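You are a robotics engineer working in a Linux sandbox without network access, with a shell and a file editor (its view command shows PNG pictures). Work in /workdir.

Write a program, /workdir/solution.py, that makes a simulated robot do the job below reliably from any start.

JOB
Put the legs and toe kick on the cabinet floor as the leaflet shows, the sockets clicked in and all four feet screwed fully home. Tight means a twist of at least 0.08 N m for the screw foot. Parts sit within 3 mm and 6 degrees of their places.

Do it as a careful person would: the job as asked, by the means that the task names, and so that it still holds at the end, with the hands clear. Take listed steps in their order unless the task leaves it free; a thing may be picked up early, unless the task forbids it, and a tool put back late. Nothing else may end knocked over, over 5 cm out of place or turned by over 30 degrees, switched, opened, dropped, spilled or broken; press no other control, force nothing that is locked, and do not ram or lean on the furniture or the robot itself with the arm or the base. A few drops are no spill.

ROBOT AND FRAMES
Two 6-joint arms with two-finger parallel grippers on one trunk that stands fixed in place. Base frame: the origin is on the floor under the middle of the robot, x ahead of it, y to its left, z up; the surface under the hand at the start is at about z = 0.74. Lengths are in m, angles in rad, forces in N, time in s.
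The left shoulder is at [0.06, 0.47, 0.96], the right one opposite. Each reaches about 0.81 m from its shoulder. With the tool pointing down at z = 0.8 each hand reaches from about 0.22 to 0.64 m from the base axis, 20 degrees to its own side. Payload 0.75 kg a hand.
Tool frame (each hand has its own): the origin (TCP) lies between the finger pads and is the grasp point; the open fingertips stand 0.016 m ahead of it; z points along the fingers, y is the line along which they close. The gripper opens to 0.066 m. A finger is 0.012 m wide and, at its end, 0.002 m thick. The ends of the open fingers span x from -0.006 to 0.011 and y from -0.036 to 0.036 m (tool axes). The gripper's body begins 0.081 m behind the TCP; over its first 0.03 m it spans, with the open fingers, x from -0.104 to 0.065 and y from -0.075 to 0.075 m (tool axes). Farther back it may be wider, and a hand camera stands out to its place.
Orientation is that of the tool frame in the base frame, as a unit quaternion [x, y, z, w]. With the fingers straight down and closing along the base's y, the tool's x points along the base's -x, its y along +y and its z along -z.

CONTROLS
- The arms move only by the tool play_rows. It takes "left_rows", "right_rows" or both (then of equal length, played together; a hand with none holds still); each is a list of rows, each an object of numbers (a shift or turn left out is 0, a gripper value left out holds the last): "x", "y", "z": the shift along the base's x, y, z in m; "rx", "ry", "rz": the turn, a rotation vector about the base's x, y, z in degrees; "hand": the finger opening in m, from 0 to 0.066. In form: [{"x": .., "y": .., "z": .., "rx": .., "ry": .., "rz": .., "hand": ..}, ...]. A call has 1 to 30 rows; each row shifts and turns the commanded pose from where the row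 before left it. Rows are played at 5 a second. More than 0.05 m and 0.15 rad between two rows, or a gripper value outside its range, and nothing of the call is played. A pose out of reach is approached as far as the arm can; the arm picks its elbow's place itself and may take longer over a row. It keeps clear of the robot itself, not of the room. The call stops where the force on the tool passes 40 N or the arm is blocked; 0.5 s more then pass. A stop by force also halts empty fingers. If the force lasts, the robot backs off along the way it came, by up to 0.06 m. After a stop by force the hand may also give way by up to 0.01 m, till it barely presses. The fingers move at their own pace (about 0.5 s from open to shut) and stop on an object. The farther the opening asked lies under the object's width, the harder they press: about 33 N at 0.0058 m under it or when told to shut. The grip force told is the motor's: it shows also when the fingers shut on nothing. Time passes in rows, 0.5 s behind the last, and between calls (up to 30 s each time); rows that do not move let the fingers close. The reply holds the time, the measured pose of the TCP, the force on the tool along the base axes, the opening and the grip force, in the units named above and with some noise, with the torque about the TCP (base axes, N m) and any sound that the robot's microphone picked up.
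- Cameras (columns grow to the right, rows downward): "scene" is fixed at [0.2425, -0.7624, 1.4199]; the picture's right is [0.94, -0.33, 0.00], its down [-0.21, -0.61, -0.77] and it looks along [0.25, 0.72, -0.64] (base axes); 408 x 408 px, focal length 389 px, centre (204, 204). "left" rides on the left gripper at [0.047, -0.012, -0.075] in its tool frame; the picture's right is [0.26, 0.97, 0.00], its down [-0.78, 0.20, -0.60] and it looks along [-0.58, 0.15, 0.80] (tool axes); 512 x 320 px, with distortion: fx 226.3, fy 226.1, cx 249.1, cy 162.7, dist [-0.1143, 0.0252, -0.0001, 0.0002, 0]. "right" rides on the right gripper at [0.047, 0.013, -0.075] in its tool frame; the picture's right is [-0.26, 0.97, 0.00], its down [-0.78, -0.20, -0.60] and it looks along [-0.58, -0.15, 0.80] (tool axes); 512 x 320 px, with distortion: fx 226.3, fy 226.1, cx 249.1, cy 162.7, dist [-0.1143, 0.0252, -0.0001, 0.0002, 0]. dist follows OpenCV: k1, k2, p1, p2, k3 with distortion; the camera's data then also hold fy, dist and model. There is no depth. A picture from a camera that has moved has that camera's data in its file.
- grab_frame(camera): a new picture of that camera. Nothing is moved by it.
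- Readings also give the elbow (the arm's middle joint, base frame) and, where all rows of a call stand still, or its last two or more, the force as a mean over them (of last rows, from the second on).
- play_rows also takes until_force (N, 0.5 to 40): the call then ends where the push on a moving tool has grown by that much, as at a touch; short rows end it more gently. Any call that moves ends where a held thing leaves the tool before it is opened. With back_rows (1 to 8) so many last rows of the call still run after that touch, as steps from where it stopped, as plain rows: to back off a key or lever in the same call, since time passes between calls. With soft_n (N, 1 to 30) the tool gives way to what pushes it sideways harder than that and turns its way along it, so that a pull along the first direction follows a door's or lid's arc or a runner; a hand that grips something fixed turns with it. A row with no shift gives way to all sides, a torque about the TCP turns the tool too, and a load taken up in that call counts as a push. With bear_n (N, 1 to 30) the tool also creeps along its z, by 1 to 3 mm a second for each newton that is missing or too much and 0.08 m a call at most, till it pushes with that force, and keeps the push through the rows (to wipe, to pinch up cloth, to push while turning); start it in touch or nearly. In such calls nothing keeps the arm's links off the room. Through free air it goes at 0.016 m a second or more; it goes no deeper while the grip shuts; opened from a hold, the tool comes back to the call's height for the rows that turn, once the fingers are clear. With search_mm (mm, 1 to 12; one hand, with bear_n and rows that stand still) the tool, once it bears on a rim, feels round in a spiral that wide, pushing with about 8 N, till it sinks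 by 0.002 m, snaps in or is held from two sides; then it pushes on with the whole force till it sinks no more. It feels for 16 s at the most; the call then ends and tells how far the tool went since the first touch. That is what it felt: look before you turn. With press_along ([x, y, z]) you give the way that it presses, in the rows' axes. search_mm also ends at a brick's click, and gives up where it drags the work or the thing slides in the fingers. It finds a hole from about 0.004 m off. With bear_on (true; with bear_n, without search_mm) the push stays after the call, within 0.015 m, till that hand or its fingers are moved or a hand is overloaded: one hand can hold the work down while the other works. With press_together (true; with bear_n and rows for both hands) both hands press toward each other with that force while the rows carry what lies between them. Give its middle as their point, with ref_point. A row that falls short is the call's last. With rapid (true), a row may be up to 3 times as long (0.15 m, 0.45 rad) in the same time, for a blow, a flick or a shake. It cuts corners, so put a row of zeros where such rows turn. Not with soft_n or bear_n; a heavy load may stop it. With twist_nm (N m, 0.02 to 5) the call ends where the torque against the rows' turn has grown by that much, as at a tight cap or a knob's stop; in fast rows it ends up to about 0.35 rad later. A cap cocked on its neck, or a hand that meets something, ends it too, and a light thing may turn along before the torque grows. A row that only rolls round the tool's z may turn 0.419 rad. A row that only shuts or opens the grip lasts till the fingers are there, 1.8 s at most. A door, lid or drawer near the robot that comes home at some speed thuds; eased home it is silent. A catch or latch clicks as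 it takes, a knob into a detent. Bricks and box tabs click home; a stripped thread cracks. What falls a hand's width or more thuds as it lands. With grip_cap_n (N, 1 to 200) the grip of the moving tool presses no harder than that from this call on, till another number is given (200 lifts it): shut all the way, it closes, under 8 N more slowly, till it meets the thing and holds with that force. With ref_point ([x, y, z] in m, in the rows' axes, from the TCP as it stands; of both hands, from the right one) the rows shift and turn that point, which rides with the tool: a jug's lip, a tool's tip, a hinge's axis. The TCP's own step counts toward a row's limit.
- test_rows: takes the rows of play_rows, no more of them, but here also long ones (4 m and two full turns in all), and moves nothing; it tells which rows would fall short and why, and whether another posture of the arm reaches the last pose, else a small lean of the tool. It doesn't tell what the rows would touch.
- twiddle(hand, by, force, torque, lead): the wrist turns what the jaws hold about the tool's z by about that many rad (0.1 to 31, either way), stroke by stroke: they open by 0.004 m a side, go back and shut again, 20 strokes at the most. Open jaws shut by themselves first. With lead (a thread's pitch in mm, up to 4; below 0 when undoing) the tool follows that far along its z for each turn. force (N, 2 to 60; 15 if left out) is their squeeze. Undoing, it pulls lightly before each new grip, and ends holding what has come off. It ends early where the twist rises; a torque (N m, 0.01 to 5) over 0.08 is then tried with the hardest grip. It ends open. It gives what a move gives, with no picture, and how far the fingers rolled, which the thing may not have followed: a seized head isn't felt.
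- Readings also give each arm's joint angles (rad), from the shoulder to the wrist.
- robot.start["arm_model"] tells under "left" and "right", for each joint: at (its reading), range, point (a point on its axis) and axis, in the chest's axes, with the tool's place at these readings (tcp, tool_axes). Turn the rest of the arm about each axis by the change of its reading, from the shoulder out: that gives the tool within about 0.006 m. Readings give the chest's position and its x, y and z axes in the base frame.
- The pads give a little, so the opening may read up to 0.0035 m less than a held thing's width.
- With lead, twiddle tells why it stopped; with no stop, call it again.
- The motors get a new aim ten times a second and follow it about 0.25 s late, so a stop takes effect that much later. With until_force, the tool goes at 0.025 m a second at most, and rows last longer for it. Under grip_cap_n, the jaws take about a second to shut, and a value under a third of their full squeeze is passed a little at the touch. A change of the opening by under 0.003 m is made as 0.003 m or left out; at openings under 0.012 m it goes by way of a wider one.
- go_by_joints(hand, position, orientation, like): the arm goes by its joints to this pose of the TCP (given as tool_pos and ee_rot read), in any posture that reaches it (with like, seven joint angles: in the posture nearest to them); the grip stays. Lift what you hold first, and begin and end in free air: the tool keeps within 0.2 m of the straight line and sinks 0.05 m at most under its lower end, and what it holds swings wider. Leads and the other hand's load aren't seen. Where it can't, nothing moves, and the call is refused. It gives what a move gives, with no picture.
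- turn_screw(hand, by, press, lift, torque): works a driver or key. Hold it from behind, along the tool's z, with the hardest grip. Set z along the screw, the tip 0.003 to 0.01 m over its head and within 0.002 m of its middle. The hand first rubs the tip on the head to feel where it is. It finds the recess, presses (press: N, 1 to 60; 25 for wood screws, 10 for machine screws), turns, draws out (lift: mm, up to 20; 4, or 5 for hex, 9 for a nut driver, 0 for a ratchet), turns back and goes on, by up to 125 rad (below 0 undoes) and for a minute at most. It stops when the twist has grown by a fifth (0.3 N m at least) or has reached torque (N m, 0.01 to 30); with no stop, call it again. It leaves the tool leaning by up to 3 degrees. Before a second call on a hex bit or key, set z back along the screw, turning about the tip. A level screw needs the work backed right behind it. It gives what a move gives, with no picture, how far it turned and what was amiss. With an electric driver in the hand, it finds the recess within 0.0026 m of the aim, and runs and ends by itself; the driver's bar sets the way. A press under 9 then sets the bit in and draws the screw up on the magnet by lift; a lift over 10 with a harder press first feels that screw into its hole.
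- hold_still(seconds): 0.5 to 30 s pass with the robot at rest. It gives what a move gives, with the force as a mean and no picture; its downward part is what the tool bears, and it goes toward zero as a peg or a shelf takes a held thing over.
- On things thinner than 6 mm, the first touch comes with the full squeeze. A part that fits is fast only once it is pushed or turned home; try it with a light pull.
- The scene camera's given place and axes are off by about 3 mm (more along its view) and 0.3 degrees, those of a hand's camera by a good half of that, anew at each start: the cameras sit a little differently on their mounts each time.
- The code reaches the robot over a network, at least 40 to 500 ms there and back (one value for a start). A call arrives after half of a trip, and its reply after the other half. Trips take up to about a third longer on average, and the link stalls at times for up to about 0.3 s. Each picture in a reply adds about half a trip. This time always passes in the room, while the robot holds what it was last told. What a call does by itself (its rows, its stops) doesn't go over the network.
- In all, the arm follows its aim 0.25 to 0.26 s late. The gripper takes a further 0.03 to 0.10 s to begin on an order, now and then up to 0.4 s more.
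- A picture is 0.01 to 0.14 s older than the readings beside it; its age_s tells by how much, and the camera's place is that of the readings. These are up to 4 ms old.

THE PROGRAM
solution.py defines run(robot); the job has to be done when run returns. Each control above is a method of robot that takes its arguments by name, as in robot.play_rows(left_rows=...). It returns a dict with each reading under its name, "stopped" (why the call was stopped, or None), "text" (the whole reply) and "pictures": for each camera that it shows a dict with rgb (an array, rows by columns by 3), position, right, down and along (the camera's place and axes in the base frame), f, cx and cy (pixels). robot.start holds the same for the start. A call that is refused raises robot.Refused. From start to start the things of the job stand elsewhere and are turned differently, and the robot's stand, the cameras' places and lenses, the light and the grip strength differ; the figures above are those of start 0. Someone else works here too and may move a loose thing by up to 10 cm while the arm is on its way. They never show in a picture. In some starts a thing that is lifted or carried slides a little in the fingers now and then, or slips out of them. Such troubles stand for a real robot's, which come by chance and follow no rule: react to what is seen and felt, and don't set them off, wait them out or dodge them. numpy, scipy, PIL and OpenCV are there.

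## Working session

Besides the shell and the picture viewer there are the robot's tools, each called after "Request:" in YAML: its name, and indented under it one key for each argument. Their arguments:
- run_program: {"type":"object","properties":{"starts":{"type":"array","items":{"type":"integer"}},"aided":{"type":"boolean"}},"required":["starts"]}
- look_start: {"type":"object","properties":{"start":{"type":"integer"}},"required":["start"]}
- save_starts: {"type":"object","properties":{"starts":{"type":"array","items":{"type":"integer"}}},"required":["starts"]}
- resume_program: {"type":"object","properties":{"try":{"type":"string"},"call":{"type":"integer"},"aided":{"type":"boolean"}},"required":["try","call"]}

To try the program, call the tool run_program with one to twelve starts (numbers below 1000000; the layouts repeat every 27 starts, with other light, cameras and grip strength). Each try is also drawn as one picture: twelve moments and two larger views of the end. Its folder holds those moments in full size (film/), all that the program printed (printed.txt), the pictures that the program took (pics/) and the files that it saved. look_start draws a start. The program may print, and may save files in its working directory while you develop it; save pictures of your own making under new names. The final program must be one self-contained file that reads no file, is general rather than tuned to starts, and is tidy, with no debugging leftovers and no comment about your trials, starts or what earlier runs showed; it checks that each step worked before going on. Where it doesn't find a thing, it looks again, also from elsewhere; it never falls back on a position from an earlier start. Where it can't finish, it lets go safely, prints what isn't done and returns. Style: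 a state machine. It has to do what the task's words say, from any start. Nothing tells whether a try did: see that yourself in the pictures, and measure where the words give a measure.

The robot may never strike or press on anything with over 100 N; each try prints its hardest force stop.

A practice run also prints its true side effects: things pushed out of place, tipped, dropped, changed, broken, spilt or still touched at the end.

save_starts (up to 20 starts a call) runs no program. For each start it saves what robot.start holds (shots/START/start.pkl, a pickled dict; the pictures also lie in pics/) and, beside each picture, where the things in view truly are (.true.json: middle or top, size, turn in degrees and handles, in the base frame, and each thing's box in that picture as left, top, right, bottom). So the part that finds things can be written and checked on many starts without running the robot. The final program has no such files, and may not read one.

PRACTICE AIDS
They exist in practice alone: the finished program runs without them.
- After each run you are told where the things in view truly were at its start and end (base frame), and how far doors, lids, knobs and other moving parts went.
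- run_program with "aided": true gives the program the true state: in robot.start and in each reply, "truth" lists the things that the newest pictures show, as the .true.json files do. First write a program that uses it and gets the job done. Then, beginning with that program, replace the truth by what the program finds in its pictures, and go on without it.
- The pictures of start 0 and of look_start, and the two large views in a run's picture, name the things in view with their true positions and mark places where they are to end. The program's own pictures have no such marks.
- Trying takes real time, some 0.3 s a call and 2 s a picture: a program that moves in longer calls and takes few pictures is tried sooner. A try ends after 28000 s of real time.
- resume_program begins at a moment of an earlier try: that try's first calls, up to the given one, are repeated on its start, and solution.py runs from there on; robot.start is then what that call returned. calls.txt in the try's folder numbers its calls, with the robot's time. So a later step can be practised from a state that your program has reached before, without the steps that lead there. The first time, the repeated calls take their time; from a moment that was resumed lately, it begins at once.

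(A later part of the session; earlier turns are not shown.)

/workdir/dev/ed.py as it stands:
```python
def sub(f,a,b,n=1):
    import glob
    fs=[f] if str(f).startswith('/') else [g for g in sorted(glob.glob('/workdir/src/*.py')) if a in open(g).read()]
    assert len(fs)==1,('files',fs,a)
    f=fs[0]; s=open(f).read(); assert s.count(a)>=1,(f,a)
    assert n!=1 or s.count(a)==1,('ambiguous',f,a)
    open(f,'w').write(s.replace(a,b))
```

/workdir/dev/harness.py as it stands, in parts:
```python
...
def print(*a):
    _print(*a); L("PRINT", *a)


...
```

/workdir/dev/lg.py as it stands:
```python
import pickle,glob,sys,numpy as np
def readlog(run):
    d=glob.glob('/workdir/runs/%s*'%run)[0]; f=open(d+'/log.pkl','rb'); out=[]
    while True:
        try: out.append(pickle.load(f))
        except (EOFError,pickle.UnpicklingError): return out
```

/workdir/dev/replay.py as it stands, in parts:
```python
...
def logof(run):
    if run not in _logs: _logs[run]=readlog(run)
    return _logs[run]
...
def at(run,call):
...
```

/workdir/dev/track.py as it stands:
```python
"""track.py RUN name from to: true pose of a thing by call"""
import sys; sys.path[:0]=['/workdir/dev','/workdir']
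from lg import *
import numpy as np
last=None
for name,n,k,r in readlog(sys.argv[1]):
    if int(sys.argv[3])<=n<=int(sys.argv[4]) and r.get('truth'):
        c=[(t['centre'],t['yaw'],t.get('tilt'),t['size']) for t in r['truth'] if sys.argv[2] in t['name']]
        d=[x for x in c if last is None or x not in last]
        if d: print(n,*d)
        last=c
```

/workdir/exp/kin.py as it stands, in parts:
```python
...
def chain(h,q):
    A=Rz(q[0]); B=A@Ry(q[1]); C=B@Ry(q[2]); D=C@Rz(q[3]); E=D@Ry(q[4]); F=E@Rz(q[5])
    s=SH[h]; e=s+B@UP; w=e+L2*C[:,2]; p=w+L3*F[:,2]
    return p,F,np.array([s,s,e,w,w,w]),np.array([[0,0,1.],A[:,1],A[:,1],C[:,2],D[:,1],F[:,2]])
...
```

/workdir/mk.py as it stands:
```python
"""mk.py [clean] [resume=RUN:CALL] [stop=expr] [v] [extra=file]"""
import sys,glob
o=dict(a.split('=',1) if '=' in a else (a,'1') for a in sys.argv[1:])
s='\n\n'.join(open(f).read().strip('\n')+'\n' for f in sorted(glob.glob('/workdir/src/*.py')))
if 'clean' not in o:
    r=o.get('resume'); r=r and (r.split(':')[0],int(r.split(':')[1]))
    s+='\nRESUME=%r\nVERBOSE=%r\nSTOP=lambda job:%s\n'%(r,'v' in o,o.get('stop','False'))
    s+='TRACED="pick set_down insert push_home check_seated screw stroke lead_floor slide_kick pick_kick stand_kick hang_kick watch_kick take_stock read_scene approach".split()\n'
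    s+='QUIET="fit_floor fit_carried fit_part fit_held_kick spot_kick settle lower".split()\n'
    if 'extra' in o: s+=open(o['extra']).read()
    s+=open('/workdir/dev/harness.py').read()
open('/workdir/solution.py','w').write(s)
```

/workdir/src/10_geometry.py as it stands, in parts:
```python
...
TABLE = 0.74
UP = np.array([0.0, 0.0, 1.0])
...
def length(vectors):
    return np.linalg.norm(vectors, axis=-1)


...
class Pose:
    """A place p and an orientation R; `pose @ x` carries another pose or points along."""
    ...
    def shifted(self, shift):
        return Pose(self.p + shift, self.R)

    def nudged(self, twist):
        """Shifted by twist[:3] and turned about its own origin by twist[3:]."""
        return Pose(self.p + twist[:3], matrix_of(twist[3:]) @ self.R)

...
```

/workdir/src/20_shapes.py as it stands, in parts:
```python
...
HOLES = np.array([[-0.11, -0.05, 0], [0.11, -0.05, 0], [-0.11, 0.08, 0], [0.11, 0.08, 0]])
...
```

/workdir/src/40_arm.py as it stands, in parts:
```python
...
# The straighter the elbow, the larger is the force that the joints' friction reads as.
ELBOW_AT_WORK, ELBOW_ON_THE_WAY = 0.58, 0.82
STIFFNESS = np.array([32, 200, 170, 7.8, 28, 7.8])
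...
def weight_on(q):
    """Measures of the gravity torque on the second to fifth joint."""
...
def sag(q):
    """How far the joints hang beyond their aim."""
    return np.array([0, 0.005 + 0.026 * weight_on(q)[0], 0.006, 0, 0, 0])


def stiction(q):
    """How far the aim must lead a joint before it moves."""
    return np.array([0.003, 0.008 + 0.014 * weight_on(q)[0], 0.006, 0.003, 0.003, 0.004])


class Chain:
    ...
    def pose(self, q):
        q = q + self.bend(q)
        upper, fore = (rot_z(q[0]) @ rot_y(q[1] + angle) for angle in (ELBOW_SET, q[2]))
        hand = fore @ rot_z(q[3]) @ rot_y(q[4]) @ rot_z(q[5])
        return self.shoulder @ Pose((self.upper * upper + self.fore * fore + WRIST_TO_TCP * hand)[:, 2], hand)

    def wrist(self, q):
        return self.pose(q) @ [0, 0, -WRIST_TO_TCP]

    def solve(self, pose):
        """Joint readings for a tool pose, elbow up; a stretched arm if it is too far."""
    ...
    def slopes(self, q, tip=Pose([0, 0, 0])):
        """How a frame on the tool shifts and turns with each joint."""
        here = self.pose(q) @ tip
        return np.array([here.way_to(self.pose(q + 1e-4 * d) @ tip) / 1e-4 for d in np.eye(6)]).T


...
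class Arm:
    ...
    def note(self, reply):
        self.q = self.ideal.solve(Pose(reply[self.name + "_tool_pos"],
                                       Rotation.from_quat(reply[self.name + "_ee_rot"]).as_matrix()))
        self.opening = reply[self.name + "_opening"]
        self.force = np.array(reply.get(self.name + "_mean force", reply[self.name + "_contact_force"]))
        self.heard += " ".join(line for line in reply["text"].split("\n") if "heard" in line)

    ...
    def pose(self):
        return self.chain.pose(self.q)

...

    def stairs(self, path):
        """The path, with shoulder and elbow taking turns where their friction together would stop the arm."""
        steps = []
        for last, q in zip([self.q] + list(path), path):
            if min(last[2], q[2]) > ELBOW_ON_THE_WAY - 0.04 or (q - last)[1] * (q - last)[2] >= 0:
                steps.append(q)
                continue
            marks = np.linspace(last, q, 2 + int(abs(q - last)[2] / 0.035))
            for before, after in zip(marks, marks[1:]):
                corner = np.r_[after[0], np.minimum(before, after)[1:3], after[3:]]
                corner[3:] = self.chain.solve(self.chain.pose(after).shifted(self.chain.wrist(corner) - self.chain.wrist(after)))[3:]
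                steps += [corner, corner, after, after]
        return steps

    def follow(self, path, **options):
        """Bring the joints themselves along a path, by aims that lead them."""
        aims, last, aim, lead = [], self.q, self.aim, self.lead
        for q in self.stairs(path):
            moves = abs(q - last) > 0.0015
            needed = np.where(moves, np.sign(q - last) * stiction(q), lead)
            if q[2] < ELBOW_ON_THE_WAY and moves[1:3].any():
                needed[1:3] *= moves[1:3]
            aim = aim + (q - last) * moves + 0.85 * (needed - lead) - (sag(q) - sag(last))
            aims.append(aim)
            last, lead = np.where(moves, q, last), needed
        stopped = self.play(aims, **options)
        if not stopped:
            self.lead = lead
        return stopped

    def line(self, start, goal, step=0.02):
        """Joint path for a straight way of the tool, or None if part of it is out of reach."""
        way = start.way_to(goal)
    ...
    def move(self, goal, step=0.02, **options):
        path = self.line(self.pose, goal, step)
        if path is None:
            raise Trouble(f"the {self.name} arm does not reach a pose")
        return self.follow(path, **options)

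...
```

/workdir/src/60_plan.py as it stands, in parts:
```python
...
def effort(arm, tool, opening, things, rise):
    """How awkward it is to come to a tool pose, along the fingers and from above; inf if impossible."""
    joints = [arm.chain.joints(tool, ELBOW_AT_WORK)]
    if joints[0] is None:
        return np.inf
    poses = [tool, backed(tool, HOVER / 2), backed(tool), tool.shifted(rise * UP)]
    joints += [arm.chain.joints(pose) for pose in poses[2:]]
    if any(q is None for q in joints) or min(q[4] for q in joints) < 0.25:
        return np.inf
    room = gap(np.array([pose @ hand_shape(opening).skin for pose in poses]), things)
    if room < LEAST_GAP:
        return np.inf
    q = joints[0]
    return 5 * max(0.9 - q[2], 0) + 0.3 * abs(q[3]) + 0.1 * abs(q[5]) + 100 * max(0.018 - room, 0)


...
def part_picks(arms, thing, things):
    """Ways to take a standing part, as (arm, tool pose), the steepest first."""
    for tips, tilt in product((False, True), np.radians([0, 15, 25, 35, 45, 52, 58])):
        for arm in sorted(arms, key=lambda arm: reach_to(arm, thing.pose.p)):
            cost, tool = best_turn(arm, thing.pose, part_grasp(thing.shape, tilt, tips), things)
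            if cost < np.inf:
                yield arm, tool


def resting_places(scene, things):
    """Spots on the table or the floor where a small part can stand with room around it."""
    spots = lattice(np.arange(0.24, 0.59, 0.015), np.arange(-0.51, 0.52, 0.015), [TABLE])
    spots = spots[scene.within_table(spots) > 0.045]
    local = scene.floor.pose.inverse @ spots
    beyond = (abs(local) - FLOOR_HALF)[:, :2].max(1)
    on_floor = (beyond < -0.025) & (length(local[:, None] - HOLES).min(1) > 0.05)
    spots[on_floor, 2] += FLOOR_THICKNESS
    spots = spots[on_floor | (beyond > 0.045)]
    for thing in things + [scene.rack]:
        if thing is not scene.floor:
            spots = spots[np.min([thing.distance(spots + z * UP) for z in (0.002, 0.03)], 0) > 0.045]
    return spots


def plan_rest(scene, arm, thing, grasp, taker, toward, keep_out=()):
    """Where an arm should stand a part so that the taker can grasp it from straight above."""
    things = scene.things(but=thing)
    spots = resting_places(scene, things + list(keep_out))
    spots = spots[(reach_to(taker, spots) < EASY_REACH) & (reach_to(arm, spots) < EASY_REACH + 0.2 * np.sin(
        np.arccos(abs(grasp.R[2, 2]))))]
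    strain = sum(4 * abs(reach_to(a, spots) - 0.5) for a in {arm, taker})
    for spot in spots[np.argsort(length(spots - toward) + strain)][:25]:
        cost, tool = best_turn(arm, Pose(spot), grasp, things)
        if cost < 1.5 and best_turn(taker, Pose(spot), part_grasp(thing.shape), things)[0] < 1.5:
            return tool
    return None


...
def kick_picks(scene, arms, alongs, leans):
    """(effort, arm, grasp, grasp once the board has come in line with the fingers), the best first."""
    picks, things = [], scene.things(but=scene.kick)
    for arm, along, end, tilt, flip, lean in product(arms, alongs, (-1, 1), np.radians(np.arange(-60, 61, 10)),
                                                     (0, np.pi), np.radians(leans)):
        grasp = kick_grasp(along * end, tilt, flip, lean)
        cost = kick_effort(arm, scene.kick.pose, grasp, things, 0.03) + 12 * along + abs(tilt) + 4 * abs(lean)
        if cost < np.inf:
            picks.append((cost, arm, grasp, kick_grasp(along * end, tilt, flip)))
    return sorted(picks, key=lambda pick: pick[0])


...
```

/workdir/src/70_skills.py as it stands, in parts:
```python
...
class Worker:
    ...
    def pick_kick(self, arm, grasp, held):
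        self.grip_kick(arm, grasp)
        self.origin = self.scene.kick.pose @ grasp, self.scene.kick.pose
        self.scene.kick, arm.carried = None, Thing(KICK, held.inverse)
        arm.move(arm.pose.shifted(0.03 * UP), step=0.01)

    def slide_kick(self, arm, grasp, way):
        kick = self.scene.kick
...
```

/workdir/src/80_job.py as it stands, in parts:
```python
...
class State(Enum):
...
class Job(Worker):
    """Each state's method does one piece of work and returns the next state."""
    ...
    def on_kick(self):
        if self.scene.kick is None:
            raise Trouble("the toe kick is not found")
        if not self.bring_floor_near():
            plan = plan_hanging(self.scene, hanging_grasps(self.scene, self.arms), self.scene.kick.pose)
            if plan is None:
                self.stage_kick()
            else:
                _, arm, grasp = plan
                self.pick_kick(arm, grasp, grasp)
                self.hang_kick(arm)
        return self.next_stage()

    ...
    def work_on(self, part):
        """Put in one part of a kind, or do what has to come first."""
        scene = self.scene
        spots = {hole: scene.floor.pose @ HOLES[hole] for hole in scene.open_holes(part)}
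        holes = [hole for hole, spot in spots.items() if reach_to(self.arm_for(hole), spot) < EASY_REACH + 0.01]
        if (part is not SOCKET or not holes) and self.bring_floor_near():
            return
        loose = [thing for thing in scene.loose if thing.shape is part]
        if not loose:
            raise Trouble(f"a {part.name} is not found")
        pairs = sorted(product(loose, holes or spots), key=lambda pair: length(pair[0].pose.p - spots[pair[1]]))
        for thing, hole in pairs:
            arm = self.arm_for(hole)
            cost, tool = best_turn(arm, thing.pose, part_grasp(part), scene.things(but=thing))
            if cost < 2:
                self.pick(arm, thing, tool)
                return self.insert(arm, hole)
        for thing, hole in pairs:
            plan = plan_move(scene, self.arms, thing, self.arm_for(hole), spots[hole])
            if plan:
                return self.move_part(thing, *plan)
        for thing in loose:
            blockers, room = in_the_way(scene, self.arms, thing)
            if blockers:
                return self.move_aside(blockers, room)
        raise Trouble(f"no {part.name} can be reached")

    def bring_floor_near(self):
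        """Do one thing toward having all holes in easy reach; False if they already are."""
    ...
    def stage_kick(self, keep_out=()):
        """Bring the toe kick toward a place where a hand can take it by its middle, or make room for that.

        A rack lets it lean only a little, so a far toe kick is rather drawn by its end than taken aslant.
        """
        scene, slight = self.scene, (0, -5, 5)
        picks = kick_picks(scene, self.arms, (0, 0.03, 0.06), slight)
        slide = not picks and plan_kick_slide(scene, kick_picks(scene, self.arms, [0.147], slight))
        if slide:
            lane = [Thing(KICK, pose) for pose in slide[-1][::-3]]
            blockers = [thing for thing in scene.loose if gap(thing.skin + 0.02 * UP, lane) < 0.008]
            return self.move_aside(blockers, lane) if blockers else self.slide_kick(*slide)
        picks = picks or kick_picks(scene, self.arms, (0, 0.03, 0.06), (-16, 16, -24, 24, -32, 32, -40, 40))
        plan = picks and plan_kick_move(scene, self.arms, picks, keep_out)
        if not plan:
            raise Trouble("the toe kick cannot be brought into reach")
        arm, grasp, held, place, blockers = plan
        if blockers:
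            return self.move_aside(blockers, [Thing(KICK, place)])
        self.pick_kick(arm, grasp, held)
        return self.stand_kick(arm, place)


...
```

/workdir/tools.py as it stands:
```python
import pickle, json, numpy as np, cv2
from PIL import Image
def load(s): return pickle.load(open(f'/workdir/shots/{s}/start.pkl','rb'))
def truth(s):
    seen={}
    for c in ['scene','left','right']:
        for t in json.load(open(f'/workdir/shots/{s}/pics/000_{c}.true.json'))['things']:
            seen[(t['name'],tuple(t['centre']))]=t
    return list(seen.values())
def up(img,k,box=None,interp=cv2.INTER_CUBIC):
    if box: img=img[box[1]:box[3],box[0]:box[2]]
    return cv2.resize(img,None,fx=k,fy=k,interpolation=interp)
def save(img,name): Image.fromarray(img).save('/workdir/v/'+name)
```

```bash
cd /workdir; cat > /tmp/e.py <<'E'
exec(open('/workdir/dev/ed.py').read())
sub(60,"min(q[4] for q in joints) < 0.25:","min(q[4] for q in joints) < 0.14:")
sub(60,"[0, 15, 25, 35, 45, 52, 58]","[0, 15, 25, 35, 45, 51, 55, 59]")
sub(60,"np.arange(0.24, 0.59, 0.015), np.arange(-0.51, 0.52, 0.015), [TABLE])","np.arange(0.24, 0.59, 0.01), np.arange(-0.51, 0.52, 0.01), [TABLE])")
sub(60,"(length(local[:, None] - HOLES).min(1) > 0.05)","(length(local[:, None] - HOLES).min(1) > 0.042)")
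sub(60,"+ strain)][:25]:","+ strain)][:80:2]:")
sub(80,"(0, 0.03, 0.06), (-16, 16, -24, 24, -32, 32, -40, 40))","(0, 0.025, 0.045, 0.06), (-16, 16, -24, 24, -32, 32, -40, 40, -46, 46))")
sub(80,'''        for thing in loose:
            blockers, room''','''        if self.bring_floor_near():
            return None
        for thing in loose:
            blockers, room''')
sub(80,'''self.bring_floor_near():
            return
''','''self.bring_floor_near():
            return None
''')
E
python /tmp/e.py; python plansim.py 13 24 26; python plansim.py 0 4 8 17 18 21 11
```

```text
13 7s 20 ops LFLOOR(35,5,-100) LKICK[s-30 t39 l3 camup]>(51,33,-135) LKICK[s0 t0 l0 ]HUNG
24 7s 20 ops LFLOOR(36,0,-90) RKICK[s60 t-39 l3 camup]>(60,-36,-105) RKICK[s0 t0 l0 ]HUNG
26 11s 20 ops LFLOOR(35,-5,-80) LKICK[s25 t-29 l-38 camup]>(51,18,90) LKICK[s0 t10 l0 ]HUNG
0 7s 19 ops LKICK[s45 t-29 l-27 camup]>(55,33,59) LKICK[s0 t0 l0 ]HUNG
4 8s 22 ops LFLOOR(36,-4,-79) RKICK[s-25 t20 l-42 ]>(55,-21,90) RKICK[s0 t0 l0 ]HUNG
8 6s 21 ops RFLOOR(39,2,-95) LKICK[s45 t-20 l-29 ]>(55,30,90) LKICK[s0 t0 l0 ]HUNG
17 6s 21 ops LFLOOR(38,0,-90) RKICK[s45 t-10 l45 ]>(43,-33,-90) RKICK[s0 t0 l0 ]HUNG
18 6s 19 ops LFLOOR(36,-3,-85) LKICK[s0 t0 l24 ]>(55,21,-105) LKICK[s0 t0 l0 ]HUNG
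21 5s 18 ops RKICK[s-25 t20 l-37 ]>(58,-33,90) RKICK[s0 t0 l0 ]HUNG
11 6s 20 ops LFLOOR(36,0,-90) RKICK[s30 t-39 l3 camup]>(54,-33,-59) RKICK[s0 t0 l0 ]HUNG
```

```bash
cd /workdir; python - <<'E'
exec(open('/workdir/dev/ed.py').read())
sub(60,"+ 4 * abs(lean)","+ 6 * abs(lean)")
E
cat > exp/kick_only.py <<'E'
_cal = Job.on_calibrate
def _oc(self):
    _cal(self); return State.KICK
Job.on_calibrate = _oc
def _ok(self):
    self.stage_kick()
    return State.DONE if self.scene.kick.pose.p[0] < .6 or abs(self.scene.kick.pose.p[1]) > .2 else State.KICK
Job.on_kick = _ok
E
python mk.py v "stop=job.troubles>0" extra=exp/kick_only.py
```

```text
(no output)
```

Request:
run_program:
  starts: [15,4,26]
  aided: true

```text
start 15: the program ran to its end; ended at 254 s after 81 calls; force stops 0; side effects: none; picture: runs/035_start15/film.png
truly, at the start (base frame, m): cabinet floor middle [0.47, -0.055, 0.749], turned -101.0 degrees; cabinet leg middle [0.484, 0.177, 0.782], turned -70.0 degrees; cabinet leg middle [0.435, 0.387, 0.782], turned -122.0 degrees; cabinet leg middle [0.491, -0.401, 0.782], turned 106.0 degrees; cabinet leg middle [0.534, -0.339, 0.782], turned 173.0 degrees; toe kick middle [0.671, -0.08, 0.781], turned -90.0 degrees; leg socket middle [0.338, 0.27, 0.76], turned 72.0 degrees; leg socket middle [0.511, 0.249, 0.76], turned 102.0 degrees; leg socket middle [0.618, 0.195, 0.76], turned -130.0 degrees; leg socket middle [0.669, 0.28, 0.76], turned -92.0 degrees; screw foot middle [0.389, -0.296, 0.757], turned -80.0 degrees; screw foot middle [0.622, -0.373, 0.757], turned 14.0 degrees; screw foot middle [0.404, -0.386, 0.757], turned 157.0 degrees; screw foot middle [0.699, -0.333, 0.757], turned -113.0 degrees
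truly, at the end (base frame, m): cabinet floor middle [0.47, -0.055, 0.749], turned -101.0 degrees; cabinet leg middle [0.484, 0.177, 0.782], turned -70.0 degrees; cabinet leg middle [0.435, 0.387, 0.782], turned -122.0 degrees; cabinet leg middle [0.491, -0.401, 0.782], turned 106.0 degrees; cabinet leg middle [0.534, -0.339, 0.782], turned 173.0 degrees; toe kick middle [0.671, -0.08, 0.781], turned -90.0 degrees; leg socket middle [0.338, 0.27, 0.76], turned 72.0 degrees; leg socket middle [0.511, 0.249, 0.76], turned 102.0 degrees; leg socket middle [0.618, 0.195, 0.76], turned -130.0 degrees; leg socket middle [0.669, 0.28, 0.76], turned -92.0 degrees; screw foot middle [0.622, -0.373, 0.757], turned 14.0 degrees; screw foot middle [0.404, -0.386, 0.757], turned 157.0 degrees; screw foot middle [0.756, -0.388, 0.757], turned -112.0 degrees; leaflet middle [0.876, -0.17, 0.873], turned -86.0 degrees
KICK: the foot is not where it was
troubles 1 calls 81

start 4: the program ran to its end; ended at 300 s after 93 calls; force stops 3, the hardest at 40 N; side effects: cl kick is still touched; picture: runs/035_start4/film.png
truly, at the start (base frame, m): cabinet floor middle [0.411, -0.057, 0.749], turned 4.0 degrees; cabinet leg middle [0.471, 0.178, 0.782], turned -131.0 degrees; cabinet leg middle [0.484, 0.243, 0.782], turned -170.0 degrees; cabinet leg middle [0.344, -0.248, 0.782], turned 98.0 degrees; cabinet leg middle [0.689, -0.353, 0.782], turned 166.0 degrees; toe kick middle [0.629, -0.038, 0.781], turned 92.0 degrees; leg socket middle [0.62, 0.177, 0.76], turned 66.0 degrees; leg socket middle [0.368, 0.321, 0.76], turned -92.0 degrees; leg socket middle [0.587, 0.421, 0.76], turned 137.0 degrees; leg socket middle [0.341, 0.226, 0.76], turned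 145.0 degrees; screw foot middle [0.46, -0.286, 0.757], turned 143.0 degrees; screw foot middle [0.282, -0.38, 0.757], turned -111.0 degrees; screw foot middle [0.592, -0.441, 0.757], turned 141.0 degrees; screw foot middle [0.388, -0.416, 0.757], turned 73.0 degrees
truly, at the end (base frame, m): cabinet floor middle [0.411, -0.057, 0.749], turned 4.0 degrees; cabinet leg middle [0.471, 0.178, 0.782], turned -131.0 degrees; cabinet leg middle [0.484, 0.243, 0.782], turned -170.0 degrees; cabinet leg middle [0.344, -0.248, 0.782], turned 98.0 degrees; cabinet leg middle [0.689, -0.353, 0.782], turned 166.0 degrees; toe kick middle [0.63, -0.05, 0.773], turned 92.0 degrees; leg socket middle [0.62, 0.177, 0.76], turned 66.0 degrees; leg socket middle [0.368, 0.321, 0.76], turned -92.0 degrees; leg socket middle [0.587, 0.421, 0.76], turned 137.0 degrees; leg socket middle [0.341, 0.226, 0.76], turned 145.0 degrees; screw foot middle [0.46, -0.286, 0.757], turned 143.0 degrees; screw foot middle [0.282, -0.38, 0.757], turned -111.0 degrees; screw foot middle [0.592, -0.441, 0.757], turned 141.0 degrees; screw foot middle [0.388, -0.416, 0.757], turned 73.0 degrees; leaflet middle [0.816, 0.006, 0.873], turned -79.0 degrees
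KICK: the right arm is held up
troubles 1 calls 93

start 26: the program ran to its end; ended at 257 s after 76 calls; force stops 0; side effects: none; picture: runs/035_start26/film.png
truly, at the start (base frame, m): cabinet floor middle [0.406, -0.077, 0.749], turned -92.0 degrees; cabinet leg middle [0.312, 0.144, 0.782], turned 88.0 degrees; cabinet leg middle [0.371, 0.175, 0.782], turned 11.0 degrees; cabinet leg middle [0.613, -0.278, 0.782], turned -2.0 degrees; cabinet leg middle [0.535, -0.371, 0.782], turned 112.0 degrees; toe kick middle [0.639, 0.01, 0.781], turned 87.0 degrees; leg socket middle [0.464, 0.178, 0.76], turned 96.0 degrees; leg socket middle [0.372, 0.297, 0.76], turned -151.0 degrees; leg socket middle [0.724, 0.242, 0.76], turned 17.0 degrees; leg socket middle [0.536, 0.298, 0.76], turned 68.0 degrees; screw foot middle [0.398, -0.535, 0.757], turned 13.0 degrees; screw foot middle [0.407, -0.399, 0.757], turned -15.0 degrees; screw foot middle [0.486, -0.3, 0.757], turned -72.0 degrees; screw foot middle [0.345, -0.29, 0.757], turned -146.0 degrees
truly, at the end (base frame, m): cabinet floor middle [0.406, -0.077, 0.749], turned -92.0 degrees; cabinet leg middle [0.312, 0.144, 0.782], turned 88.0 degrees; cabinet leg middle [0.371, 0.175, 0.782], turned 11.0 degrees; cabinet leg middle [0.613, -0.278, 0.782], turned -2.0 degrees; cabinet leg middle [0.535, -0.371, 0.782], turned 112.0 degrees; toe kick middle [0.639, 0.01, 0.781], turned 87.0 degrees; leg socket middle [0.464, 0.178, 0.76], turned 96.0 degrees; leg socket middle [0.372, 0.297, 0.76], turned -151.0 degrees; leg socket middle [0.724, 0.242, 0.76], turned 17.0 degrees; leg socket middle [0.536, 0.298, 0.76], turned 68.0 degrees; screw foot middle [0.398, -0.535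, 0.757], turned 13.0 degrees; screw foot middle [0.407, -0.399, 0.757], turned -15.0 degrees; screw foot middle [0.486, -0.3, 0.757], turned -72.0 degrees; screw foot middle [0.345, -0.29, 0.757], turned -146.0 degrees
KICK: the toe kick cannot be brought into reach
troubles 1 calls 76
```

```bash
cd /workdir; for s in 15 4 26; do echo == $s; sed -n '/^> [a-z]*_kick/,$p' runs/035_start$s/log.txt | cut -c1-130; python dev/track.py 035_start$s kick 76 200 | cut -c1-42; done
```

```text
== 15
76 ([0.671, -0.08, 0.781], -90.0, 0, [0.30
== 4
> pick_kick R <[-45.   0.  70.] y-169.1 l37.2> <[-45.   0.  70.] y180.0 l20.0> #76
  #77 t266 l 30  p [ 296.5  421.6 1019.6] F [11.3 -3.8  4.2] M [-9. 16.  8.] o66.0 
  #78 t267 l 4  p [ 296.3  421.7 1019.5] F [ 7.6 -1.9 -0.4] M [-12.   6.   7.] o66.0 
  #79 t274 r 30  p [ 540.  -148.6  983.5] F [-23.  -14.9  -7. ] M [ 26. -22.   0.] o66.0 
  #80 t275 r 2  p [ 539.7 -147.6  984.1] F [-16.7 -12.1  -4.4] M [ 24. -15.  -3.] o66.0 
  #82 t281 r 26  p [ 631.1 -106.3  855.4] F [-2.1 -1.   5. ] M [-15.  36.   2.] o51.0 
  > approach R <[656.6 -83.6 810. ] y-77.0 l37.2> #83
    #84 t286 r 15  p [652.4 -87.3 821.4] F [-13.   -7.2   4.8] M [-22.  19.   3.] o51.0 
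    #85 t289 r 14  p [658.7 -85.  808.9] F [-0.8 -0.2  5.1] M [-24.  35.   5.] o51.0 
    =settle#85 0.9
  #86 t291 r 4  p [658.4 -86.  805.6] F [-7.6 -3.8  4.2] M [-21.  41.  -1.] o11.6 
  #87 t292 r 4  p [657.2 -89.4 821.7] F [  8.9   4.7 -12.3] M [ 17. -26.  -2.] o11.6 
> stand_kick R <[ 490. -330.  740.] y15.0 l0.0> #87
  #88 t294 r 30  p [653.2 -91.6 817.5] F [-25.7 -15.5  -1.6] M [ 15. -24.  -9.] o11.6 stopped in row 4 (right hand): the force on 
  #89 t295 r 0  p [652.2 -92.6 813.9] F [21.2 12.6 -2.1] M [-25.  41.   4.] o11.6 
  #90 t296 r 30  p [647.2 -93.3 812.3] F [-25.4 -16.3  -1.3] M [ 22. -25.  -7.] o11.6 stopped in row 4 (right hand): the force on 
  #91 t297 r 0  p [647.4 -93.3 812.5] F [21.2 12.2 -1.1] M [-6. 43.  9.] o11.6 
  #92 t299 r 30  p [643.6 -96.  814.8] F [-29.  -16.8   0. ] M [ 11. -23. -10.] o11.6 stopped in row 4 (right hand): the force on 
  #93 t300 r 0  p [643.2 -96.2 814.7] F [-4.3 -1.9 -2. ] M [ 14. -32. -13.] o11.6 
PRINT KICK: the right arm is held up
STEP RECOVER call 93 t300 cpu13
END call 93 t300 cpu13
76 ([0.629, -0.038, 0.781], 92.0, 0, [0.30
86 ([0.648, -0.038, 0.764], 92.0, 32, [0.3
87 ([0.646, -0.042, 0.78], 92.0, 31, [0.30
88 ([0.641, -0.045, 0.775], 92.0, 30, [0.3
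89 ([0.64, -0.046, 0.771], 92.0, 29, [0.30
90 ([0.635, -0.046, 0.771], 91.0, 28, [0.3
92 ([0.63, -0.049, 0.774], 92.0, 27, [0.30
93 ([0.63, -0.05, 0.773], 92.0, 26, [0.304
== 26
76 ([0.639, 0.01, 0.781], 87.0, 0, [0.304,
```

```bash
cd /workdir; cat > /tmp/t.py <<'E'
exec(open('/workdir/dev/replay.py').read())
np.set_printoptions(precision=3,suppress=True,linewidth=190)
job,_=at('035_start4',77); a=job.arms[1]; cmd=None
for name,n,k,r in logof('035_start4'):
    if n<84 or n>91 or name=='grab_frame': continue
    a.note(r)
    if name=='go_by_joints': cmd=Pose(k['position'],Rotation.from_quat(k['orientation']).as_matrix()); print('  goto',a.ideal.solve(cmd))
    elif cmd is not None:
        for row in k['right_rows'][:9]:
            cmd=cmd.nudged(np.r_[row['x'],row['y'],row['z'],np.radians([row['rx'],row['ry'],row['rz']])]); print('     aim',a.ideal.solve(cmd))
    print(n,a.q,r['right_contact_force'],r['clock'])
    if r['stopped']: print(r['stopped'])
print(sag(a.q),stiction(a.q))
E
python /tmp/t.py
```

```text
84 [ 0.551  1.072  0.744  0.13   0.67  -1.213] [-13.0, -7.2, 4.8] 285.5
85 [ 0.549  1.138  0.653  0.123  0.698 -1.208] [-0.8, -0.2, 5.1] 289.1
86 [ 0.547  1.142  0.654  0.129  0.698 -1.22 ] [-6.6, -3.2, 4.3] 290.6
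87 [ 0.546  1.116  0.642  0.112  0.755 -1.202] [8.9, 4.7, -12.3] 292.2
88 [ 0.545  1.112  0.656  0.115  0.768 -1.207] [-25.7, -15.5, -1.6] 293.6
stopped in row 4 (right hand): the force on the tool passed its limit at 40 N (the readings are from after the stop); the commanded pose is now the measured one
  goto [ 0.545  1.08   0.65   0.115  0.768 -1.207]
89 [ 0.545  1.114  0.661  0.116  0.767 -1.208] [21.2, 12.6, -2.1] 294.6
     aim [ 0.545  1.04   0.65   0.111  0.792 -1.201]
     aim [ 0.545  1.04   0.65   0.111  0.792 -1.201]
     aim [ 0.545  1.058  0.686  0.118  0.757 -1.211]
     aim [ 0.545  1.058  0.686  0.118  0.757 -1.211]
     aim [ 0.545  1.018  0.681  0.112  0.784 -1.202]
     aim [ 0.545  1.018  0.681  0.112  0.784 -1.202]
     aim [ 0.545  1.036  0.717  0.119  0.748 -1.212]
     aim [ 0.545  1.036  0.717  0.119  0.748 -1.212]
     aim [ 0.545  0.996  0.712  0.112  0.775 -1.203]
90 [ 0.547  1.101  0.687  0.116  0.771 -1.193] [-25.4, -16.3, -1.3] 296.1
stopped in row 4 (right hand): the force on the tool passed its limit at 40 N (the readings are from after the stop); the commanded pose is now the measured one
  goto [ 0.547  1.07   0.681  0.116  0.771 -1.193]
91 [ 0.547  1.102  0.685  0.116  0.772 -1.193] [21.2, 12.2, -1.1] 297.1
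[0.    0.031 0.006 0.    0.    0.   ] [0.003 0.022 0.006 0.003 0.003 0.004]
```

```bash
cd /workdir; cat > /tmp/t.py <<'E'
exec(open('/workdir/dev/replay.py').read())
np.set_printoptions(precision=3,suppress=True,linewidth=190)
D=[]
for run in ('035_start4','034_start17','034_start10','033_start5','033_start3','033_start0'):
  job,_=at(run,2); cmd={}; lastq={}
  for name,n,k,r in logof(run)[1:]:
    if name=='grab_frame': continue
    s='right' if 'right_rows' in k or k.get('hand')=='right' else 'left'; a=job.arms[s=='right']; q0=a.q; a.note(r)
    if name=='go_by_joints': cmd[s]=Pose(k['position'],Rotation.from_quat(k['orientation']).as_matrix())
    elif r['stopped'] or 'bear_n' in k: cmd[s]=None
    elif cmd.get(s) is not None:
        for row in k[s+'_rows']: cmd[s]=cmd[s].nudged(np.r_[row['x'],row['y'],row['z'],np.radians([row['rx'],row['ry'],row['rz']])])
    if cmd.get(s) is not None and (a.pose.p[2]>.87 or a.opening>.05):
        tau=a.ideal.slopes(a.q).T@np.r_[r[s+'_contact_force'],r[s+'_moment']]
        D.append(np.r_[a.q[1:3],(a.q-a.ideal.solve(cmd[s]))[1:3],tau[1:3],weight_on(a.q)[:2],(a.q-q0)[1:3],name=='go_by_joints',int(run[-1])])
D=np.array(D); print(len(D))
for j in (0,1):
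    X=np.c_[D[:,2+j],D[:,6+j],np.ones(len(D))]; c=np.linalg.lstsq(X,D[:,4+j],rcond=None)[0]; print('joint',j+1,c,'rms',np.std(X@c-D[:,4+j]))
    for lo,hi in ((.5,.8),(.8,1.1),(1.1,1.5),(1.5,3)):
        m=(D[:,1]>lo)&(D[:,1]<hi); print('  ',lo,hi,m.sum(),'w',D[m,6+j].mean().round(2),'e pct',np.percentile(D[m,2+j],[3,25,50,75,97]),'tau',np.percentile(D[m,4+j],[3,25,50,75,97]))
print(D[(D[:,1]<.75)][:30,[1,2,3,4,5,8,9,10]])
E
python /tmp/t.py
```

```text
1075
joint 1 [67.316  0.017 -1.491] rms 2.0801361777078697
   0.5 0.8 9 w 0.96 e pct [-0.005 -0.001  0.004  0.006  0.046] tau [-3.46  -2.137  0.718  1.968  3.133]
   0.8 1.1 272 w 0.85 e pct [-0.002  0.005  0.009  0.027  0.051] tau [-3.685 -1.771  0.01   2.108  3.786]
   1.1 1.5 253 w 0.79 e pct [-0.001  0.004  0.009  0.035  0.054] tau [-3.648 -2.228  0.055  1.477  4.45 ]
   1.5 3 541 w 0.55 e pct [-0.003  0.004  0.022  0.032  0.042] tau [-3.151 -1.327 -0.065  0.592  3.077]
joint 2 [307.945  -7.722   1.084] rms 2.841913556449624
   0.5 0.8 9 w 0.38 e pct [-0.002  0.01   0.013  0.025  0.027] tau [-2.156 -0.325  1.707  4.052  6.2  ]
   0.8 1.1 272 w 0.38 e pct [-0.015 -0.001  0.005  0.012  0.022] tau [-6.916 -2.692  0.631  4.915  7.268]
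   1.1 1.5 253 w 0.36 e pct [-0.013 -0.001  0.005  0.01   0.02 ] tau [-5.918 -2.777 -0.494  3.101  6.405]
   1.5 3 541 w 0.35 e pct [-0.009 -0.003  0.001  0.005  0.017] tau [-5.56  -4.225 -2.667  0.055  5.387]
[[ 0.744  0.004  0.01  -1.049  1.707  0.189 -0.254  0.   ]
 [ 0.653  0.005  0.013 -3.087 -1.514  0.066 -0.091  0.   ]
 [ 0.71   0.006  0.016  1.968  5.202  0.138 -0.136  0.   ]]
```

```bash
cd /workdir; sed -i "s/tau=a.ideal.slopes(a.q).T@np.r_\[r\[s+'_contact_force'\],r\[s+'_moment'\]\]/tau=a.ideal.slopes(a.q,Pose([0,0,-WRIST_TO_TCP])).T@np.r_[r[s+'_contact_force'],r[s+'_moment']]/" /tmp/t.py; python /tmp/t.py
```

```text
1075
joint 1 [148.399  -3.609  -0.124] rms 0.7474962385295063
   0.5 0.8 9 w 0.96 e pct [-0.005 -0.001  0.004  0.006  0.046] tau [-2.968 -2.797 -2.591 -1.984  3.324]
   0.8 1.1 272 w 0.85 e pct [-0.002  0.005  0.009  0.027  0.051] tau [-2.996 -2.343 -1.949  1.148  4.323]
   1.1 1.5 253 w 0.79 e pct [-0.001  0.004  0.009  0.035  0.054] tau [-3.039 -2.175 -1.729  2.658  5.096]
   1.5 3 541 w 0.55 e pct [-0.003  0.004  0.022  0.032  0.042] tau [-2.655 -1.748  1.786  2.841  3.689]
joint 2 [139.152  -0.953  -0.484] rms 1.149453447574312
   0.5 0.8 9 w 0.38 e pct [-0.002  0.01   0.013  0.025  0.027] tau [-1.448 -0.997  0.372  0.623  1.548]
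   0.8 1.1 272 w 0.38 e pct [-0.015 -0.001  0.005  0.012  0.022] tau [-1.973 -1.109  0.008  1.348  2.115]
   1.1 1.5 253 w 0.36 e pct [-0.013 -0.001  0.005  0.01   0.02 ] tau [-2.06  -1.321 -0.369  1.521  2.463]
   1.5 3 541 w 0.35 e pct [-0.009 -0.003  0.001  0.005  0.017] tau [-2.141 -1.636 -1.251  0.02   2.374]
[[ 0.744  0.004  0.01  -2.797 -0.041  0.189 -0.254  0.   ]
 [ 0.653  0.005  0.013 -2.591 -1.018  0.066 -0.091  0.   ]
 [ 0.71   0.006  0.016 -2.612  0.623  0.138 -0.136  0.   ]]
```

```bash
cd /workdir; cat > /tmp/e.py <<'E'
exec(open('/workdir/dev/ed.py').read())
s=open('/workdir/src/40_arm.py').read()
a,b=s.index('    def stairs('),s.index('            aim = aim + (q - last) * moves')
s=s[:a]+'''    def stairs(self, path):
        """The path as (joints, heading), with shoulder and elbow taking turns where the arm is stretched.

        There their friction reads as a force that stops the arm, unless both bear the same way:
        up (heading -1) or down (1).
        """
        steps = [(self.q, 0)]
        for last, q in zip([self.q] + list(path), path):
            if min(last[2], q[2]) > ELBOW_STRETCHED:
                steps.append((q, 0))
                continue
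            marks = np.linspace(last, q, 2 + int(abs(q - last)[2] / 0.08))
            for before, after in zip(marks, marks[1:]):
                corner = np.r_[after[0], np.minimum(before, after)[1:3], after[3:]]
                rise = self.chain.wrist(corner) - self.chain.wrist(after)
                corner[3:] = self.chain.solve(self.chain.pose(after).shifted(rise))[3:]
                for heading, start, end in ((-1, before, corner), (1, corner, after)):
                    if (way := abs(end - start)[1:3].max()) > 0.0015:
                        steps += [steps[-1]] + [(start, heading)] * 2 if steps[-1][1] != heading else []
                        steps += [(step, heading) for step in np.linspace(start, end, 2 + int(way / 0.025))[1:]]
            steps.append((q, steps[-1][1]))
        return steps[1:]

    def follow(self, path, **options):
        """Bring the joints themselves along a path, by aims that lead them."""
        aims, last, aim, lead = [], self.q, self.aim, self.lead
        for q, heading in self.stairs(path):
            moves = abs(q - last) > 0.0015
            needed = np.where(moves, np.sign(q - last) * stiction(q), lead)
            if heading:
                needed[1:3] = heading * np.where(moves, stiction(q), np.maximum(heading * lead, 0.6 * stiction(q)))[1:3]
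'''+s[b:]
open('/workdir/src/40_arm.py','w').write(s)
sub(40,"ELBOW_AT_WORK, ELBOW_ON_THE_WAY = 0.58, 0.82","ELBOW_AT_WORK, ELBOW_STRETCHED, ELBOW_ON_THE_WAY = 0.58, 0.78, 0.82")
sub(70,'''        arm.move(arm.pose.shifted(0.03 * UP), step=0.01)

    def slide''','''        arm.move(arm.pose.shifted(0.05 * UP), step=0.01)

    def slide''')
E
python /tmp/e.py; python mk.py v "stop=job.troubles>1" extra=exp/kick_only.py
```

```text
(no output)
```

Request:
run_program:
  starts: [4,10]
  aided: true

```text
start 4: the program ran to its end; ended at 1134 s after 485 calls; force stops 4, the hardest at 40 N; side effects: cl leg3 is still touched; picture: runs/036_start4/film.png
truly, at the start (base frame, m): cabinet floor middle [0.411, -0.057, 0.749], turned 4.0 degrees; cabinet leg middle [0.471, 0.178, 0.782], turned -131.0 degrees; cabinet leg middle [0.484, 0.243, 0.782], turned -170.0 degrees; cabinet leg middle [0.344, -0.248, 0.782], turned 98.0 degrees; cabinet leg middle [0.689, -0.353, 0.782], turned 166.0 degrees; toe kick middle [0.629, -0.038, 0.781], turned 92.0 degrees; leg socket middle [0.62, 0.177, 0.76], turned 66.0 degrees; leg socket middle [0.368, 0.321, 0.76], turned -92.0 degrees; leg socket middle [0.587, 0.421, 0.76], turned 137.0 degrees; leg socket middle [0.341, 0.226, 0.76], turned 145.0 degrees; screw foot middle [0.46, -0.286, 0.757], turned 143.0 degrees; screw foot middle [0.282, -0.38, 0.757], turned -111.0 degrees; screw foot middle [0.592, -0.441, 0.757], turned 141.0 degrees; screw foot middle [0.388, -0.416, 0.757], turned 73.0 degrees
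truly, at the end (base frame, m): cabinet floor middle [0.353, -0.025, 0.749], turned -80.0 degrees; cabinet leg middle [0.413, 0.097, 0.806], turned -179.0 degrees; cabinet leg middle [0.285, 0.074, 0.806], turned 157.0 degrees; cabinet leg middle [0.323, -0.142, 0.806], turned 139.0 degrees; cabinet leg middle [0.447, -0.117, 0.838], turned -79.0 degrees; toe kick middle [0.629, -0.038, 0.781], turned 92.0 degrees; leg socket middle [0.285, 0.074, 0.768], turned -72.0 degrees; leg socket middle [0.323, -0.143, 0.768], turned -113.0 degrees; leg socket middle [0.451, -0.12, 0.768], turned 146.0 degrees; leg socket middle [0.413, 0.097, 0.768], turned 65.0 degrees; screw foot middle [0.46, -0.286, 0.757], turned 143.0 degrees; screw foot middle [0.282, -0.38, 0.757], turned -111.0 degrees; screw foot middle [0.592, -0.441, 0.757], turned 141.0 degrees; screw foot middle [0.388, -0.416, 0.757], turned 73.0 degrees; leaflet middle [0.816, 0.006, 0.873], turned -79.0 degrees
KICK: the right hand did not get to its grasp
LEGS: the leg does not go in
troubles 2 calls 485

start 10: the program ran to its end; ended at 322 s after 110 calls; force stops 0; side effects: none; picture: runs/036_start10/film.png
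truly, at the start (base frame, m): cabinet floor middle [0.47, 0.07, 0.749], turned -90.0 degrees; cabinet leg middle [0.434, 0.349, 0.782], turned -16.0 degrees; cabinet leg middle [0.471, 0.282, 0.782], turned 128.0 degrees; cabinet leg middle [0.633, -0.119, 0.782], turned -73.0 degrees; cabinet leg middle [0.422, -0.114, 0.782], turned -98.0 degrees; toe kick middle [0.671, 0.07, 0.781], turned -90.0 degrees; leg socket middle [0.391, 0.474, 0.76], turned -40.0 degrees; leg socket middle [0.357, 0.352, 0.76], turned 138.0 degrees; leg socket middle [0.577, 0.418, 0.76], turned -14.0 degrees; leg socket middle [0.636, 0.292, 0.76], turned -29.0 degrees; screw foot middle [0.44, -0.197, 0.757], turned -136.0 degrees; screw foot middle [0.48, -0.388, 0.757], turned -76.0 degrees; screw foot middle [0.412, -0.314, 0.757], turned 98.0 degrees; screw foot middle [0.561, -0.266, 0.757], turned 170.0 degrees
truly, at the end (base frame, m): cabinet floor middle [0.47, 0.07, 0.749], turned -90.0 degrees; cabinet leg middle [0.434, 0.349, 0.782], turned -16.0 degrees; cabinet leg middle [0.471, 0.282, 0.782], turned 128.0 degrees; cabinet leg middle [0.633, -0.119, 0.782], turned -73.0 degrees; cabinet leg middle [0.422, -0.114, 0.782], turned -98.0 degrees; toe kick middle [0.673, 0.278, 0.781], turned -91.0 degrees; leg socket middle [0.577, 0.418, 0.76], turned -14.0 degrees; leg socket middle [0.538, 0.33, 0.76], turned -89.0 degrees; screw foot middle [0.44, -0.197, 0.757], turned -136.0 degrees; screw foot middle [0.48, -0.388, 0.757], turned -76.0 degrees; screw foot middle [0.412, -0.314, 0.757], turned 98.0 degrees; screw foot middle [0.561, -0.266, 0.757], turned 170.0 degrees; plinth clip carton middle [0.91, 0.54, 0.795], turned -82.0 degrees
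troubles 0 calls 110
```

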